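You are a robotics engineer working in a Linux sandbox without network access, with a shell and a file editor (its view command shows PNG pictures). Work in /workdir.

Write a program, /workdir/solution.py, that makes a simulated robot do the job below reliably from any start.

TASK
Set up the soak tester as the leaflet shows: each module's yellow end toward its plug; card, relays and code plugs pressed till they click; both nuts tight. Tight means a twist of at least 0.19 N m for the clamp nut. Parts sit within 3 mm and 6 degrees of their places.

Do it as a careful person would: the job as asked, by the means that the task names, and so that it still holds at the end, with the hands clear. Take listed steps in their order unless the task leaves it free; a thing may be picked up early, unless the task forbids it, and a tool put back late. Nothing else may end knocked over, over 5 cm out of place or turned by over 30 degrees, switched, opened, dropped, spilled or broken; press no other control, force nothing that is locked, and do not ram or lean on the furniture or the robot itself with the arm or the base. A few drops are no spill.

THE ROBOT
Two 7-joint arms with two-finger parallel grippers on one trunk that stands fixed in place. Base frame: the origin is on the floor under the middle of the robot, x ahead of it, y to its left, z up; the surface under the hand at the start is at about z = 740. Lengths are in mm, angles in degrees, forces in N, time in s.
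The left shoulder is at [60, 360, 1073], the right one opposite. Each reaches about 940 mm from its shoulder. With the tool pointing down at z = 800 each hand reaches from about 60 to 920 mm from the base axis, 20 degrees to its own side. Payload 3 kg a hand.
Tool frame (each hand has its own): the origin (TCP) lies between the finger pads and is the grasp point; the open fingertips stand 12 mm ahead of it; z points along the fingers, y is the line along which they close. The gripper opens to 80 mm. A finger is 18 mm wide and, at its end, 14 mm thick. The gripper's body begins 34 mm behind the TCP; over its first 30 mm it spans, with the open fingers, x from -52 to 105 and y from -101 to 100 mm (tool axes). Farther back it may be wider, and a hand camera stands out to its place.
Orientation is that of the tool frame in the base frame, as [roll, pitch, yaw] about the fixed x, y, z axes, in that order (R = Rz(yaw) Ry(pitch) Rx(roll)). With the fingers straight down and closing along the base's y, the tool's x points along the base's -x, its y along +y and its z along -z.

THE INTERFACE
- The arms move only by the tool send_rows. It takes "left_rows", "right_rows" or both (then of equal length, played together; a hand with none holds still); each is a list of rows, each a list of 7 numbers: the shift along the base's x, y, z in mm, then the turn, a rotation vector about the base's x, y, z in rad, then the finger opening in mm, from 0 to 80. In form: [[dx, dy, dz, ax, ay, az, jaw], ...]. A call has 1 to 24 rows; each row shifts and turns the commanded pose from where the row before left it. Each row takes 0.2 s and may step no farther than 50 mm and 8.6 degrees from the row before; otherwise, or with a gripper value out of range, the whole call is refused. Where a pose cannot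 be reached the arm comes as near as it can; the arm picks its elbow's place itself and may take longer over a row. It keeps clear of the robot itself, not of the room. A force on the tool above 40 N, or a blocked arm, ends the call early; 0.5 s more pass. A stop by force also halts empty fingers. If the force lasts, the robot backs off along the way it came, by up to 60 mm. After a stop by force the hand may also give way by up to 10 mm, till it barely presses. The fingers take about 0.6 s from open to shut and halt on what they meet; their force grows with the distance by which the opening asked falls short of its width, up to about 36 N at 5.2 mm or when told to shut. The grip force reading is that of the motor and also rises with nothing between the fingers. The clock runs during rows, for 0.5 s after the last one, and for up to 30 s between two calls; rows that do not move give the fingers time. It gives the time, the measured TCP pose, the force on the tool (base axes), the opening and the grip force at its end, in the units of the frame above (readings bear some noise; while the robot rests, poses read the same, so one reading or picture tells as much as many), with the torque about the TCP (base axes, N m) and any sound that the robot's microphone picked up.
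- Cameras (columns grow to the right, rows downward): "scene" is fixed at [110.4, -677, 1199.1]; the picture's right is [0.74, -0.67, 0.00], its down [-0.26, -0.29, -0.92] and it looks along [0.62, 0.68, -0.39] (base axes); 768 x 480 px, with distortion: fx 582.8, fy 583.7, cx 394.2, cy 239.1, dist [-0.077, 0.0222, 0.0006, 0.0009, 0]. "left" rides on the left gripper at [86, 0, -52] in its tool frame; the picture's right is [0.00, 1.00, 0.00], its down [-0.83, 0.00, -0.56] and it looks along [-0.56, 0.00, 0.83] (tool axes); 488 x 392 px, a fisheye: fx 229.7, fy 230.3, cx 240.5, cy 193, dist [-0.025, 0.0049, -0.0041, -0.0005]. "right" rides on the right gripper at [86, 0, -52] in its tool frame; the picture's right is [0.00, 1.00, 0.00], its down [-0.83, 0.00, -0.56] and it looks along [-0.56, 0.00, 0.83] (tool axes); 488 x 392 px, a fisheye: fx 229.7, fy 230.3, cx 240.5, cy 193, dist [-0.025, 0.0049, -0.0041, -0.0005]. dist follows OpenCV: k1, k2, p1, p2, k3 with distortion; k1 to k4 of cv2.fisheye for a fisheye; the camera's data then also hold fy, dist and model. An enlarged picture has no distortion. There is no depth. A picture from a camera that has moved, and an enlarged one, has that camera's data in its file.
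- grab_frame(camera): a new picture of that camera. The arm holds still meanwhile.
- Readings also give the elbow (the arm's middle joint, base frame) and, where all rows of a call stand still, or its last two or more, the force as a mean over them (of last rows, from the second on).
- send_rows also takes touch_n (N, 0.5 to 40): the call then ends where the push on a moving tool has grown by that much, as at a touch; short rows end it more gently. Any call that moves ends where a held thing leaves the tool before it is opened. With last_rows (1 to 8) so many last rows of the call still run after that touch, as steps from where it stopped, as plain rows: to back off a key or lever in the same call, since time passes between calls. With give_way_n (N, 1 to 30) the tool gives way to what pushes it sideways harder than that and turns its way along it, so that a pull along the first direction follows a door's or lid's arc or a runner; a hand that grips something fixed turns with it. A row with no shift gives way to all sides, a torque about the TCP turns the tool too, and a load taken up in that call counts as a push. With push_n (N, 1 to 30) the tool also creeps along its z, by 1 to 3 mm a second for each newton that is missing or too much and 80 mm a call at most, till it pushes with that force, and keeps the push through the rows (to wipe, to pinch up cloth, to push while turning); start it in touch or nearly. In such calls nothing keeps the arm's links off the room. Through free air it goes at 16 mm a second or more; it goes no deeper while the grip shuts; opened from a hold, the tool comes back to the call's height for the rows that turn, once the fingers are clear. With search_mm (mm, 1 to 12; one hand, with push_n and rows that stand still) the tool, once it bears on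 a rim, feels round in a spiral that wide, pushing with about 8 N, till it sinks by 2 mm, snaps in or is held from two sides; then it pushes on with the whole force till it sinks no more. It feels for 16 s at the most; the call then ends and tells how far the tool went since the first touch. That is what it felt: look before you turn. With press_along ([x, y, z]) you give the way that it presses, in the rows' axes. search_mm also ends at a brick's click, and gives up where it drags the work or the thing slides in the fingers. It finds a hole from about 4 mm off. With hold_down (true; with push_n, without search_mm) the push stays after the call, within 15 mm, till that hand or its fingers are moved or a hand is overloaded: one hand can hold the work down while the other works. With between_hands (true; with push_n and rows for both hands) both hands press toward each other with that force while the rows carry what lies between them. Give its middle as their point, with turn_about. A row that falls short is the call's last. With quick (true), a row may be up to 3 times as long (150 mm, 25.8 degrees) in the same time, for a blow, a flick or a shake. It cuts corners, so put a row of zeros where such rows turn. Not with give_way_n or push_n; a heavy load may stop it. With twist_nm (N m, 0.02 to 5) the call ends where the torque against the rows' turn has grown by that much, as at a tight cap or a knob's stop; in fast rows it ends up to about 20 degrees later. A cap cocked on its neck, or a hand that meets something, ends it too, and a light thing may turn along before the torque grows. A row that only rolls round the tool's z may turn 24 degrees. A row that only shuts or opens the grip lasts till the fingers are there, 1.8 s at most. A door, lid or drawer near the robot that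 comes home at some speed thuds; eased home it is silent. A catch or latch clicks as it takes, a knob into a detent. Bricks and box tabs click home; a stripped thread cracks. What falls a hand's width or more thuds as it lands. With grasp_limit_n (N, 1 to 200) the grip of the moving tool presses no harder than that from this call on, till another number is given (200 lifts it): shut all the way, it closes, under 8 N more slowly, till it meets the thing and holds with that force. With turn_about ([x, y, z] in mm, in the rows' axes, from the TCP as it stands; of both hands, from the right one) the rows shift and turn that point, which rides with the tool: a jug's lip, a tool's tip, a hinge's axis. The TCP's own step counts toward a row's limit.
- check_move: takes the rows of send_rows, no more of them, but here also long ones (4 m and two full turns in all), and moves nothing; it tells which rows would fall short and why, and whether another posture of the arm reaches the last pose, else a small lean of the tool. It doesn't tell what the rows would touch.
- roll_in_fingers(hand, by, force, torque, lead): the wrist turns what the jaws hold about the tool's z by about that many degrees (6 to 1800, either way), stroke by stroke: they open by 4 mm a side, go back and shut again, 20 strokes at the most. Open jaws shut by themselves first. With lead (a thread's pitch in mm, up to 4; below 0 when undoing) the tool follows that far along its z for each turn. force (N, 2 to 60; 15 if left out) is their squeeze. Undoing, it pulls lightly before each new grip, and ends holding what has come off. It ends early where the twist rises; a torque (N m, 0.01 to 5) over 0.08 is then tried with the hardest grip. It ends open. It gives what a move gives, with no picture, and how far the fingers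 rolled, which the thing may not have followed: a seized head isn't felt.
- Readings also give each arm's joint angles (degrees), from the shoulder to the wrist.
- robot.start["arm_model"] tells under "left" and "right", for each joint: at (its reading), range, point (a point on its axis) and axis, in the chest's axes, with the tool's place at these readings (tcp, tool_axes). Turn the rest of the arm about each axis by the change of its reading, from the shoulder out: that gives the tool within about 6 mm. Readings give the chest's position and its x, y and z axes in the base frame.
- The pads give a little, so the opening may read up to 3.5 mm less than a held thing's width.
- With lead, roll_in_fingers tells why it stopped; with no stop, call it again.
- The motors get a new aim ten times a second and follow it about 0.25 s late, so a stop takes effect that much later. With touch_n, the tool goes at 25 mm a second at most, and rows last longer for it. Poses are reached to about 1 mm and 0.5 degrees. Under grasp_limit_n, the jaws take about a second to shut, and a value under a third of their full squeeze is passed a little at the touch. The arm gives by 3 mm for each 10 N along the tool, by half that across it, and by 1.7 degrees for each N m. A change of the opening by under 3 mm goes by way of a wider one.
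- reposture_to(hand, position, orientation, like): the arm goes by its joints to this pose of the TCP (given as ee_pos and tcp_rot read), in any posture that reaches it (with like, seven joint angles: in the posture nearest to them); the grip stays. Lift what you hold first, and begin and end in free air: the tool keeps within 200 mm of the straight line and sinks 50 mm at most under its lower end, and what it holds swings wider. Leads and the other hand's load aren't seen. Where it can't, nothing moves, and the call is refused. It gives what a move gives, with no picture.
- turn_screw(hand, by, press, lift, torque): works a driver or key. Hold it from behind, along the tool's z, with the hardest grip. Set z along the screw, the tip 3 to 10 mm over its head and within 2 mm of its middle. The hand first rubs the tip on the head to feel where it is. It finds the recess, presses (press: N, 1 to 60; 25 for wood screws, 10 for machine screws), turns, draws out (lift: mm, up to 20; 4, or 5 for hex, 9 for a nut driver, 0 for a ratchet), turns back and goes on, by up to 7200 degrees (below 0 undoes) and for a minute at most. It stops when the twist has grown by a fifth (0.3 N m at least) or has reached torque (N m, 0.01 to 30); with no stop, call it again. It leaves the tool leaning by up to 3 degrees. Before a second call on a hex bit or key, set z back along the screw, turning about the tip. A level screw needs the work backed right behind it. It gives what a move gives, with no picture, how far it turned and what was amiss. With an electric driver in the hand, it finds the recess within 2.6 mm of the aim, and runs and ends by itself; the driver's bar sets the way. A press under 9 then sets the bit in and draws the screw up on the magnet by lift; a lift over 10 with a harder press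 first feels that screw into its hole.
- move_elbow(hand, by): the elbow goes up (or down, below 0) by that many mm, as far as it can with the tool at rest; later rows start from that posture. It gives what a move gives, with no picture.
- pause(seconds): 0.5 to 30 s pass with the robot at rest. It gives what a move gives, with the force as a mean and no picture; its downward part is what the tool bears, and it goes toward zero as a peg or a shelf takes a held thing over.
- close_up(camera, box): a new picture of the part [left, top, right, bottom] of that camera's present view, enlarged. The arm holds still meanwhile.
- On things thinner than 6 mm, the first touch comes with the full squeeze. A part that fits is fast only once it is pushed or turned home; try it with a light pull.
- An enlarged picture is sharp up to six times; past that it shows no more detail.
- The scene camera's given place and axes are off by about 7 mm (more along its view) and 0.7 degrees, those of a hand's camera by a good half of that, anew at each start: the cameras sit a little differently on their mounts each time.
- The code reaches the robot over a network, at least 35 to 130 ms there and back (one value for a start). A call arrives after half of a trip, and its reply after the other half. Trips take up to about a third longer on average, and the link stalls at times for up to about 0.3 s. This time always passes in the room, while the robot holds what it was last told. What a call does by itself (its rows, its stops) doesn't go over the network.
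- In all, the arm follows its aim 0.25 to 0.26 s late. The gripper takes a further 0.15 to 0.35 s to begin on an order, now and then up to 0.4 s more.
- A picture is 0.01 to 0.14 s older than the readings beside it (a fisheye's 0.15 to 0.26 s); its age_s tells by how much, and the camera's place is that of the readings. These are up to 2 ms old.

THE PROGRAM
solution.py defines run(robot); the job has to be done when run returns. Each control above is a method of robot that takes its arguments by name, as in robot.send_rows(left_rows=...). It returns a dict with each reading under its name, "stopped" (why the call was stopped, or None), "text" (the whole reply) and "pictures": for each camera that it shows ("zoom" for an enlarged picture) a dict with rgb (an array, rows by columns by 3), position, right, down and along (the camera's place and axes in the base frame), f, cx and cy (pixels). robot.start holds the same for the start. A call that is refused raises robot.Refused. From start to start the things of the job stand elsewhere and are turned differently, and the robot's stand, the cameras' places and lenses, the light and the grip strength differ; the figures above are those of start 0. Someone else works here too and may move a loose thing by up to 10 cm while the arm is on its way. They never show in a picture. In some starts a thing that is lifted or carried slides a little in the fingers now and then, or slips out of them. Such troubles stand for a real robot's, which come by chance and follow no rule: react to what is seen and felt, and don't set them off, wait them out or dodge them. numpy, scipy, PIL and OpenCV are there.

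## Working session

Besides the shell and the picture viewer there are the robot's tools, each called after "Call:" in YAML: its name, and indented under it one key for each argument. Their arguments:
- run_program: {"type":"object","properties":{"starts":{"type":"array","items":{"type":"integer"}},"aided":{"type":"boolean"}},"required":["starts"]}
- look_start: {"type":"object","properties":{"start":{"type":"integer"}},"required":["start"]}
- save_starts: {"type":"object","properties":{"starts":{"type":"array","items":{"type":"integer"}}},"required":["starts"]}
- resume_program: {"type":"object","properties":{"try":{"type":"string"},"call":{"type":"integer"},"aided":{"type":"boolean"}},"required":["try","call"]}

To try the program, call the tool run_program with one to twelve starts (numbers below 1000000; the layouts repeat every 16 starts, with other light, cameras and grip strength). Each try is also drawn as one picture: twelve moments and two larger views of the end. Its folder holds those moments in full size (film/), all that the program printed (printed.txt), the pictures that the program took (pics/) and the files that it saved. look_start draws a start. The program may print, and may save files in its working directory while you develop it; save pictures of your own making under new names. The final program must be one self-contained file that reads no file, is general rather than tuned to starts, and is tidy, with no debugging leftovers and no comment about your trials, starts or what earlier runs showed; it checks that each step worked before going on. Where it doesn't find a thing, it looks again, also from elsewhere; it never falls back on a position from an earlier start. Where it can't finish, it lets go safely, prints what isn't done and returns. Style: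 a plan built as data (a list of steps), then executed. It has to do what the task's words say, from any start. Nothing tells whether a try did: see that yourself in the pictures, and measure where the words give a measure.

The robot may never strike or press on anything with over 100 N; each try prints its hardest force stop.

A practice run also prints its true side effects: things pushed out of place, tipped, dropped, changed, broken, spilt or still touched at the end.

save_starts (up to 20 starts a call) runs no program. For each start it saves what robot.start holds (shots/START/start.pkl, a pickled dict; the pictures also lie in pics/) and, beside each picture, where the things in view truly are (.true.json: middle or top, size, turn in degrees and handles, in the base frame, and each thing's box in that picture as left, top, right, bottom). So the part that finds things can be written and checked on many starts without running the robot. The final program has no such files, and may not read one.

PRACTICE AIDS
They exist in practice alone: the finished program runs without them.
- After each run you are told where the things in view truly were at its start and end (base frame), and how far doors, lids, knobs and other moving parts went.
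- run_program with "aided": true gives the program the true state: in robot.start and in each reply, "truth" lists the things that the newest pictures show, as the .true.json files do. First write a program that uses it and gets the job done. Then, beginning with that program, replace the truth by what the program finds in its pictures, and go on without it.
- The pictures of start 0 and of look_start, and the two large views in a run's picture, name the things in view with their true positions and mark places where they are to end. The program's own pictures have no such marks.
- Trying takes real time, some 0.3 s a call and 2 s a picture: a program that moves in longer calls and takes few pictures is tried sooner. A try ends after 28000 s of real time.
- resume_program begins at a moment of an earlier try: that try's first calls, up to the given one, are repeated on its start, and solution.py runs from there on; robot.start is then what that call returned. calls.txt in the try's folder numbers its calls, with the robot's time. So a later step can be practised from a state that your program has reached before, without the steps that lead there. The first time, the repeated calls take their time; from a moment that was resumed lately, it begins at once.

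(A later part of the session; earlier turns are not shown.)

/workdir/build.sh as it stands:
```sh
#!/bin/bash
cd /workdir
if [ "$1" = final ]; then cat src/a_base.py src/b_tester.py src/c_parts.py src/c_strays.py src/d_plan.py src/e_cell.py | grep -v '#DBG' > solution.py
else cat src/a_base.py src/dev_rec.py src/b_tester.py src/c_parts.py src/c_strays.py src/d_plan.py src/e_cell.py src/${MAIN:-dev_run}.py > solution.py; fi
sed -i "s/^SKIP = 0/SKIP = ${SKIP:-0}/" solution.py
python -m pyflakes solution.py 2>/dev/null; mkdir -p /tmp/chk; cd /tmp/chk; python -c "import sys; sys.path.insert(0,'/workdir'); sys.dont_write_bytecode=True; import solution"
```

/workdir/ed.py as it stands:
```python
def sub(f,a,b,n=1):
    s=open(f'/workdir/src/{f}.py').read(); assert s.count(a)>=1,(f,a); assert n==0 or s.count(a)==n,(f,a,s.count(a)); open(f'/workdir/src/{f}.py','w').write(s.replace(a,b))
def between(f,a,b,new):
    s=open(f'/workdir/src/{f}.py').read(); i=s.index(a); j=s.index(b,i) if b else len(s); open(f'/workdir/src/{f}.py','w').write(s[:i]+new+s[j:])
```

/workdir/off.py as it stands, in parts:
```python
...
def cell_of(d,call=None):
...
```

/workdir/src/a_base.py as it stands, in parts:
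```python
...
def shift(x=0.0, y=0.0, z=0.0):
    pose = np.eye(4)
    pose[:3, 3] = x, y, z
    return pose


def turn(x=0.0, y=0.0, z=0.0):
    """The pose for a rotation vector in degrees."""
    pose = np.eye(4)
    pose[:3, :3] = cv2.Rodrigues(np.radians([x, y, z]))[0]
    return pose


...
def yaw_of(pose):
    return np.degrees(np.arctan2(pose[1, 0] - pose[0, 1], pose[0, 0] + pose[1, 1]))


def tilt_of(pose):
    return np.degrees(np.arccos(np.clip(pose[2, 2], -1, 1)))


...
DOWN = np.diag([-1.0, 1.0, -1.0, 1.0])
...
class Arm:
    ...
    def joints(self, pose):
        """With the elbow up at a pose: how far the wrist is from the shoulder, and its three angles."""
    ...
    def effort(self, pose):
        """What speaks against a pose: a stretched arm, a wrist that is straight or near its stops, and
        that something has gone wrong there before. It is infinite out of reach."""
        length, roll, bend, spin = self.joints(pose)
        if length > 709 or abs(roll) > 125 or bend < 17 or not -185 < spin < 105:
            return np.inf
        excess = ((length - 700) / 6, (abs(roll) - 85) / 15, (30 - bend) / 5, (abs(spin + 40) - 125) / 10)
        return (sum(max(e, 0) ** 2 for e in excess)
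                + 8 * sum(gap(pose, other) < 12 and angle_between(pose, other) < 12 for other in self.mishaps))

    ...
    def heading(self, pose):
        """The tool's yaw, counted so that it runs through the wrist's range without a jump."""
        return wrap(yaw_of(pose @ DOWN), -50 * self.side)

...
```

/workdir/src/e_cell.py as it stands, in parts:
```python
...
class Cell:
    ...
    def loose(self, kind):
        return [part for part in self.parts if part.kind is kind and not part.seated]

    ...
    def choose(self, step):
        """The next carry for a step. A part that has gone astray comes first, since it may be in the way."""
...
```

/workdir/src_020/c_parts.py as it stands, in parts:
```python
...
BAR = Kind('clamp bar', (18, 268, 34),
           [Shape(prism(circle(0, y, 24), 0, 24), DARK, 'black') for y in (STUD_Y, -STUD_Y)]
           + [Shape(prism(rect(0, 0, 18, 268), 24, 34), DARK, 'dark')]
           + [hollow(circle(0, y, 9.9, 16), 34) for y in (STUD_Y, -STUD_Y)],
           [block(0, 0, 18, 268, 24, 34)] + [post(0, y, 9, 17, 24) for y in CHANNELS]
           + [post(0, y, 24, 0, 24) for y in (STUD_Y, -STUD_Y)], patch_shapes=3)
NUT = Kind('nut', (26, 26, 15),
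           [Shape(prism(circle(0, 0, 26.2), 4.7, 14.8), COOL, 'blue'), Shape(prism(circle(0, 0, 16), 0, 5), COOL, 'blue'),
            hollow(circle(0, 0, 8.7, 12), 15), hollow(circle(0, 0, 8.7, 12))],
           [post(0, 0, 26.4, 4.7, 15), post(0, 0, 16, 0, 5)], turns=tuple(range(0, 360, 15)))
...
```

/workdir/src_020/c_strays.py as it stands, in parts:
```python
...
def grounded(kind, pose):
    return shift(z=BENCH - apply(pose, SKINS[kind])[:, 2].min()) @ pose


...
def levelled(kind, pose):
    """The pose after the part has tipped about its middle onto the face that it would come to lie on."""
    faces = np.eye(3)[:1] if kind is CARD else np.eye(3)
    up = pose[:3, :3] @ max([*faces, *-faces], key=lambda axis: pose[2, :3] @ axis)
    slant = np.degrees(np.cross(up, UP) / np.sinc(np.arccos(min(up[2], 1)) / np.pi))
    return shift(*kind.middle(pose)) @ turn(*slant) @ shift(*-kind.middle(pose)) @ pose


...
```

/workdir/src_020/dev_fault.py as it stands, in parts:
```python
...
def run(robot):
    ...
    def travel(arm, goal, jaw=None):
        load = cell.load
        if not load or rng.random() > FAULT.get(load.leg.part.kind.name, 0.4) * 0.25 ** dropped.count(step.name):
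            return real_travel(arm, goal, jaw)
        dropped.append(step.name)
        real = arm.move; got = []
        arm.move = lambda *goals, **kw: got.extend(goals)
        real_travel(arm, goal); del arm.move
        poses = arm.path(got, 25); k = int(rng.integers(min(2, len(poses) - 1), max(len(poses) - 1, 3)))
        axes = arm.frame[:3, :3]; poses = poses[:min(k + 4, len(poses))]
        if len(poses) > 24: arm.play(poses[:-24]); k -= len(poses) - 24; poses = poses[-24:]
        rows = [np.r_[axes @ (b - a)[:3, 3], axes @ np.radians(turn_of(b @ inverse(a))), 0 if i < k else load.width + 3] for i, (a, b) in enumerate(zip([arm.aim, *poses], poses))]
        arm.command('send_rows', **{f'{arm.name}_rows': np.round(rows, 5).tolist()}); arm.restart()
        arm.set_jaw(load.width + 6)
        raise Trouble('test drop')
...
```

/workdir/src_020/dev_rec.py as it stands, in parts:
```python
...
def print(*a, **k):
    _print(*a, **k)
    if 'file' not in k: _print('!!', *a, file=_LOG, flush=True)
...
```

```bash
cd /workdir; sleep 30; tail -1 /tmp/b.txt; cat > t4.py <<'E'
from off import *
import off,sys
RUNS={n%16:d for d,n in [(f'020_start{n}',n) for n in range(38,50)]+[(f'019_start{n}',n) for n in range(34,38)]}
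for L in [int(a) for a in sys.argv[1:]]:
    cell=cell_of(RUNS[L])
    for step in off.PLAN:
        if step.action!='install': continue
        if step.kind not in (BAR,NUT):
            if cell.loose(step.kind): p=cell.loose(step.kind)[0]; p.pose=step.seat; p.seated=True
            continue
        for n in range(4):
            leg=cell.choose(step); a=leg.arm
            t0,t1=leg.start@leg.grip.tool,leg.goal@leg.grip.tool
            print(L,step.name,a.name,leg.final,round(leg.cost,1),leg.start[:2,3].round(),round(yaw_of(leg.start)),leg.goal[:2,3],'grip',leg.grip.tool[:3,3].round(),round(leg.grip.cost,1),'tilt',round(tilt_of(t0@DOWN)),'head',round(a.heading(t0)),round(a.heading(t1)),np.round(a.joints(t0)),np.round(a.joints(t1)))
            leg.part.pose=leg.goal
            if leg.final: leg.part.seated=True; break
E
python t4.py 0 13 10 > /tmp/a.txt & python t4.py 6 3; wait; cat /tmp/a.txt
```

```text
15 26 carries 99 s module 3:17 card:15 red plug:16v
6 clamp bar left False 3.1 [ 76. 305.] -176 [-130.   40.] grip [ 0.  0. 29.] 0.6 tilt 8 head -86 -90 [697.   2.  48. -77.] [596.   9.  30. -50.]
6 clamp bar right True 3.5 [-130.   40.] 0 [8. 0.] grip [ 0.  0. 30.] 0.1 tilt 4 head 90 90 [599.   6.  36. -64.] [702.   4.  58. -70.]
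6 left nut right False 1.1 [  76. -207.] -2 [-130.  120.] grip [ 0.  0. 17.] 0.4 tilt 8 head -2 0 [698.  -2.  47.  11.] [631.  -8.  35.  43.]
6 left nut left True 0.6 [-130.  120.] 0 [  8. 122.] grip [ 0.  0. 16.] 0.0 tilt 0 head 0 0 [580.   0.  34.  26.] [698.   0.  60.  22.]
6 right nut right False 27.3 [ 143. -174.] 170 [-130. -120.] grip [ 0.  0. 23.] 15.7 tilt 40 head 170 0 [ 709.  -40.   19. -127.] [685.   9.  93.  12.]
6 right nut right True 0.6 [-130. -120.] 0 [   8. -122.] grip [ 0.  0. 16.] 0.0 tilt 0 head 0 0 [542.   0.  30.  18.] [666.   0.  52.  14.]
3 clamp bar left False 5.9 [106. 321.] 177 [-130.  -80.] grip [ 0.  0. 30.] 2.1 tilt 15 head -94 -90 [706.  -5.  44. -91.] [646.  12.  31. -41.]
3 clamp bar right True 3.7 [-130.  -80.] 0 [8. 0.] grip [ 0.  0. 30.] 0.1 tilt 4 head 90 90 [550.   7.  31. -75.] [703.   4.  59. -70.]
3 left nut right False 3.0 [  52. -157.] 90 [-130.  120.] grip [ 0.  0. 17.] 0.4 tilt 8 head 90 0 [704.   9.  57. -85.] [632.  -8.  35.  43.]
3 left nut left True 0.6 [-130.  120.] 0 [  8. 122.] grip [ 0.  0. 16.] 0.0 tilt 0 head 0 0 [580.   0.  34.  26.] [698.   0.  60.  22.]
3 right nut right False 20.8 [ 138. -168.] 179 [-130.  -60.] grip [ 0.  0. 19.] 8.5 tilt 35 head 179 0 [ 708.  -18.   19. -155.] [685.  11.  87.  16.]
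3 right nut right True 0.6 [-130.  -60.] 0 [   8. -122.] grip [ 0.  0. 16.] 0.0 tilt 0 head 0 0 [564.   0.  32.  23.] [667.   0.  53.  15.]
0 clamp bar left False 17.6 [132. 173.] -172 [-130.  -80.] grip [ -0. -90.  30.] 11.6 tilt 26 head -81 -89 [708.  22.  35. -54.] [592.  51.  23.  -9.]
0 clamp bar right True 3.6 [-130.  -80.] 0 [8. 0.] grip [ 0.  0. 30.] 0.1 tilt 4 head 90 90 [549.   7.  30. -75.] [703.   4.  58. -70.]
0 left nut right False 2.5 [  13. -155.] 89 [-130.  120.] grip [ 0.  0. 17.] 0.4 tilt 8 head 89 0 [665.  11.  47. -86.] [631.  -8.  35.  43.]
0 left nut left True 0.6 [-130.  120.] 0 [  8. 122.] grip [ 0.  0. 16.] 0.0 tilt 0 head 0 0 [581.   0.  34.  26.] [698.   0.  60.  21.]
0 right nut right False 7.0 [ 104. -245.] 162 [-130.  -60.] grip [ 0.  0. 18.] 1.8 tilt 16 head 162 0 [ 703.  -10.   41. -150.] [616.   7.  56.  17.]
0 right nut right True 0.6 [-130.  -60.] 0 [   8. -122.] grip [ 0.  0. 16.] 0.0 tilt 0 head 0 0 [563.   0.  32.  23.] [667.   0.  53.  14.]
13 clamp bar left False 14.1 [142. 317.] -173 [-130.  -80.] grip [ -0. -50.  30.] 9.5 tilt 26 head -82 -89 [708.  16.  32. -67.] [615.  46.  27. -12.]
13 clamp bar right True 3.7 [-130.  -80.] 0 [8. 0.] grip [ 0.  0. 30.] 0.1 tilt 4 head 90 90 [550.   7.  30. -75.] [704.   4.  58. -70.]
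13 left nut right False 15.7 [ 143. -270.] 178 [-130.    0.] grip [ 0.  0. 19.] 6.2 tilt 30 head 178 0 [ 708.   -6.   24. -171.] [689.  12.  83.  20.]
13 left nut left True 0.6 [-130.    0.] 0 [  8. 122.] grip [ 0.  0. 16.] 0.0 tilt 0 head 0 0 [640.   0.  43.  35.] [697.   0.  60.  22.]Traceback (most recent call last):
  File "/workdir/t4.py", line 12, in <module>
    leg=cell.choose(step); a=leg.arm
  File "<string>", line 372, in choose
off.Trouble: no nut is within reach
```

```bash
cd /workdir; python - <<'E'
from ed import *
sub('a_base','bend < 17','bend < 12')
E
cat t3.py; cat mk_strays.py; cat > t4.py <<'E'
from off import *
import off,sys
cell=cell_of('020_start41')
for step in off.PLAN:
    if step.action=='install' and step.kind not in (BAR,NUT): p=cell.loose(step.kind)[0]; p.pose=step.seat; p.seated=True
step=[s for s in off.PLAN if s.kind is BAR][0]
bar=cell.loose(BAR)[0]
for x,y,yaw,roll in [(-130,0,0,96),(-130,0,0,-96),(-120,150,20,96),(-120,150,-20,-96),(0,290,0,96),(0,290,10,-96),(60,290,-10,96),(60,290,-10,-96),(-130,50,0,180)]:
    bar.pose=grounded(BAR,shift(x,y)@turn(z=yaw)@turn(y=roll)); out=[]; t=time.time()
    for n in range(4):
        try: leg=cell.choose(step)
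        except Trouble: out.append('FAIL'); break
        t0,t1=leg.start@leg.grip.tool,leg.goal@leg.grip.tool
        out.append(f'| {leg.arm.name} {leg.cost:.0f} {"pinch" if leg.grip.pinch else ""} w{leg.grip.width:.0f} at{leg.grip.tool[:3,3].round()} lean {tilt_of(t0@DOWN):.0f}>{tilt_of(t1@DOWN):.0f} tilt {tilt_of(leg.goal):.0f}')
        if leg.final: break
        bar.pose=grounded(BAR,levelled(BAR,leg.goal))
        if tilt_of(bar.pose)<5: break
    print((x,y,yaw,roll),round(time.time()-t),*out,flush=True)
E
timeout 560 python t4.py
```

```text
from off import *
import off,sys
L=pickle.load(open('/tmp/located.pkl','rb'))
cell=cell_of('016_start21'); PLAN=off.PLAN
holder=cell.holder; cell.holder=[]
for i in [int(a) for a in sys.argv[1:]] or range(len(L)):
    name,pose,kn=L[i]
    if pose is None: continue
    kind=KN[name]
    seats=[s for s in PLAN if s.kind is kind and not any(KN[a] is kind and gap(p,s.seat)<1 for a,p in kn)]
    step=seats[0]
    part=Part(kind,pose)
    cell.parts=[Part(KN[a],p,True) for a,p in kn]+[part]
    t=time.time(); txt=[]
    for k in range(5):
        try: leg=cell.choose(step)
        except Trouble: txt.append('NONE'); break
        a,b=leg.start@leg.grip.tool,leg.goal@leg.grip.tool
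        txt.append(f"{leg.arm.name[0]}{'F' if leg.final else ''} c{leg.cost:.0f} lean {tilt_of(a@DOWN):.0f}>{tilt_of(b@DOWN):.0f} up{tilt_of(leg.goal):.0f}")
        if leg.final: break
        part.pose=grounded(kind,levelled(kind,leg.goal))
    print(i,name,kind.middle(pose).round(),round(tilt_of(pose)),' | '.join(txt),f'{time.time()-t:.0f}s',flush=True)
from off import *
import off
S=[]
for d in sorted(glob.glob('runs/017_*')):
    name=d.split('/')[1]
    R=records(name)
    for tag,kind,views,info in dumps(name,R):
        if tag=='stray' and views:
            S.append((name,kind.name,[(v.data,v.camera,v.tool,v.opening,v.gain) for v in views],info))
pickle.dump(S,open('/tmp/strays.pkl','wb'))
for i,(n,k,vs,(c,t,known)) in enumerate(S): print(i,n[9:],k,np.round(c,1),t['yaw'],t['tilt'],t['foot_top_z'],len(vs))
print(S[0][3][1])Traceback (most recent call last):
  File "/workdir/t4.py", line 5, in <module>
    if step.action=='install' and step.kind not in (BAR,NUT): p=cell.loose(step.kind)[0]; p.pose=step.seat; p.seated=True
                                                                ~~~~~~~~~~~~~~~~~~~~~^^^
IndexError: list index out of range
```

```bash
cd /workdir; sed -i "s/step.kind not in (BAR,NUT): p=/step.kind not in (BAR,NUT) and cell.loose(step.kind): p=/" t4.py; ls /tmp/located.pkl; (timeout 570 python t3.py > /tmp/a.txt 2>&1 &) ; timeout 560 python t4.py; sleep 5; cat /tmp/a.txt | cut -c1-130
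```

```text
/tmp/located.pkl
(-130, 0, 0, 96) 79 | left 48  w10 at[-8.  0. 29.] lean 6>0 tilt 90 | left 32  w24 at[-11. 122.  12.] lean 25>50 tilt 15
(-130, 0, 0, -96) 20 | left 32  w24 at[  11. -122.   12.] lean 31>50 tilt 15
(-120, 150, 20, 96) 16 | left 32  w24 at[-11. 122.  12.] lean 31>50 tilt 15
(-120, 150, -20, -96) 64 | right 48  w10 at[ 8. -0. 29.] lean 6>0 tilt 90 | right 32  w24 at[ 11. 122.  13.] lean 30>50 tilt 10
(0, 290, 0, 96) 42 | left 48  w10 at[-8.  0. 29.] lean 6>0 tilt 90 | left 32  w24 at[-11. 122.  13.] lean 30>50 tilt 10
(0, 290, 10, -96) 54 | left 48  w10 at[ 8. -0. 29.] lean 6>0 tilt 90 | right 32  w24 at[ 11. 122.  13.] lean 30>50 tilt 10
(60, 290, -10, 96) 52 | left 56  w24 at[ -7. 122.   9.] lean 9>15 tilt 90 | right 37  w24 at[-11. 122.  12.] lean 25>50 tilt 15
(60, 290, -10, -96) 80 | left 48  w10 at[ 8. -0. 29.] lean 6>0 tilt 90 | right 32  w24 at[ 11. 122.  13.] lean 30>50 tilt 10
(-130, 50, 0, 180) 96 | left 60  w24 at[ -4. 122.   6.] lean 30>50 tilt 100 | left 32  w24 at[-11. 122.  13.] lean 30>50 tilt 10
0 socket [-91.  77.  -8.] 0 lF c3 lean 8>8 up0 0s
1 socket [-94. 151.  -8.] 0 r c2 lean 0>0 up0 | lF c9 lean 8>8 up0 18s
Traceback (most recent call last):
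  File "/workdir/t3.py", line 10, in <module>
    seats=[s for s in PLAN if s.kind is kind and not any(KN[a] is kind and gap(p,s.seat)<1 for a,p in kn)]
                                                     ~~~^^^^^^^^^^^^^^^^^^^^^^^^^^^^^^^^^^^^^^^^^^^^^^^^^
  File "/workdir/t3.py", line 10, in <genexpr>
    seats=[s for s in PLAN if s.kind is kind and not any(KN[a] is kind and gap(p,s.seat)<1 for a,p in kn)]
                                                                           ~~~^^^^^^^^^^
  File "<string>", line 75, in gap
TypeError: 'NoneType' object is not subscriptable
```

```bash
cd /workdir; sed -i "s/if s.kind is kind and not/if s.kind is kind and s.action=='install' and not/" t3.py; (timeout 420 python t3.py $(seq 2 2 55) > /tmp/a.txt 2>&1 &) ; timeout 420 python t3.py $(seq 3 2 55) > /tmp/b.txt 2>&1; cat /tmp/a.txt /tmp/b.txt | sed 's/  */ /g' | cut -c1-140; sed -i "s/^FAULT = .*/FAULT = {'socket': 0.1, 'module': 0.2, 'card': 0.8, 'relay': 0.2, 'clamp bar': 0.8, 'nut': 0.3}/; s/kind.name, 0.4)/kind.name, 0.2)/" src/dev_fault.py; MAIN=dev_fault ./build.sh
```

```text
2 module [-98. 115. -10.] 0 rF c9 lean 20>20 up0 1s
4 relay [-108. 16. -4.] 0 lF c5 lean 16>16 up0 0s
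6 relay [-6. -6. 10.] 0 lF c15 lean 16>16 up0 1s
8 clamp bar [-54. -2. 17.] 0 l c3 lean 0>0 up0 | rF c6 lean 8>8 up0 5s
10 module [ -4. 105. 8.] 90 l c51 lean 0>0 up90 | l c20 lean 50>20 up20 | rF c8 lean 4>4 up0 50s
12 module [-79. 113. -6.] 90 r c70 lean 30>25 up90 | l c20 lean 50>20 up20 | rF c8 lean 4>4 up0 73s
14 relay [ 64. -153. -3.] 90 r c57 lean 5>5 up90 | l c15 lean 50>30 up10 | lF c8 lean 16>16 up0 40s
16 yellow plug [-123. -96. -5.] 0 rF c0 lean 0>0 up0 0s
18 card [69. -6. 30.] 9 rF c7 lean 29>30 up0 0s
20 relay [ -25. -191. -4.] 0 rF c9 lean 16>16 up0 1s
22 module [-91. -37. -8.] 180 l c76 lean 25>60 up95 | l c16 lean 40>25 up25 | rF c3 lean 8>8 up0 26s
24 relay [ 2. 22. 10.] 0 lF c11 lean 16>16 up0 1s
26 red plug [-42. -52. 6.] 90 r c58 lean 15>15 up90 | r c26 lean 45>30 up15 | rF c1 lean 0>0 up0 48s
28 socket [-77. -22. 1.] 23 l c1 lean 19>4 up0 | rF c9 lean 8>8 up0 16s
30 module [ 57. 368. -10.] 0 lF c2 lean 12>12 up0 0s
32 card [ 88. -64. 0.] 113 r c22 lean 28>35 up105 | lF c29 lean 50>40 up0 65s
34 socket [-138. 66. -8.] 0 rF c9 lean 8>8 up0 2s
3 card [103. -8. -4.] 106 r c27 lean 34>35 up105 | rF c35 lean 50>40 up0 66s
5 relay [44. 2. 11.] 90 r c51 lean 15>15 up90 | l c14 lean 50>30 up10 | lF c10 lean 16>16 up0 35s
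7 yellow plug [-106. -75. -5.] 0 rF c1 lean 0>0 up0 0s
9 socket [-108. -22. -8.] 0 rF c7 lean 4>4 up0 2s
11 module [ -1. -21. 4.] 0 rF c8 lean 4>4 up0 1s
13 card [ 79. -206. -1.] 86 r c26 lean 36>40 up90 | lF c27 lean 50>40 up0 98s
15 relay [-36. -93. 11.] 0 lF c11 lean 25>25 up0 1s
17 module [-76. 15. -1.] 90 r c22 lean 20>50 up20 | rF c11 lean 0>0 up0 24s
19 relay [-113. -51. -4.] 0 rF c9 lean 16>16 up0 1s
21 socket [-31. 92. 14.] 19 rF c9 lean 25>8 up0 2s
23 card [ 52. -313. 2.] 85 r c9 lean 5>10 up80 | lF c30 lean 50>40 up0 69s
25 relay [ -99. -287. -4.] 0 rF c16 lean 25>25 up0 1s
27 clamp bar [-83. -1. 2.] 0 rF c7 lean 4>4 up0 0s
29 socket [-85. -74. 6.] 19 rF c9 lean 13>8 up0 2s
31 module [-151. 34. -10.] 0 rF c1 lean 4>4 up0 0s
33 clamp bar [-188. 11. 2.] 0 rF c4 lean 4>4 up0 0s
35 socket [-70. 181. -8.] 0 lF c14 lean 25>25 up0 2s
37 relay [-91. 23. -4.] 0 lF c5 lean 16>16 up0 0s
39 relay [-74. -71. -4.] 0 lF c15 lean 16>16 up0 1s
41 red plug [-135. -42. -5.] 0 lF c1 lean 0>0 up0 0s
43 socket [-97. 56. -8.] 0 lF c3 lean 8>8 up0 1s
45 relay [41. -2. 11.] 90 r c51 lean 15>15 up90 | r c17 lean 50>30 up10 | lF c10 lean 16>16 up0 24s
47 relay [ -40. -231. -4.] 0 rF c17 lean 25>25 up0 1s
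49 red plug [-73. 7. -8.] 90 l c24 lean 25>50 up15 | lF c1 lean 0>0 up0 4s
51 module [-49. 59. 4.] 0 rF c11 lean 0>0 up0 1s
53 relay [34. 24. 16.] 33 r c9 lean 18>15 up0 | rF c6 lean 16>16 up0 11s
55 yellow plug [ -89. -233. -5.] 0 rF c17 lean 0>0 up0 5s
```

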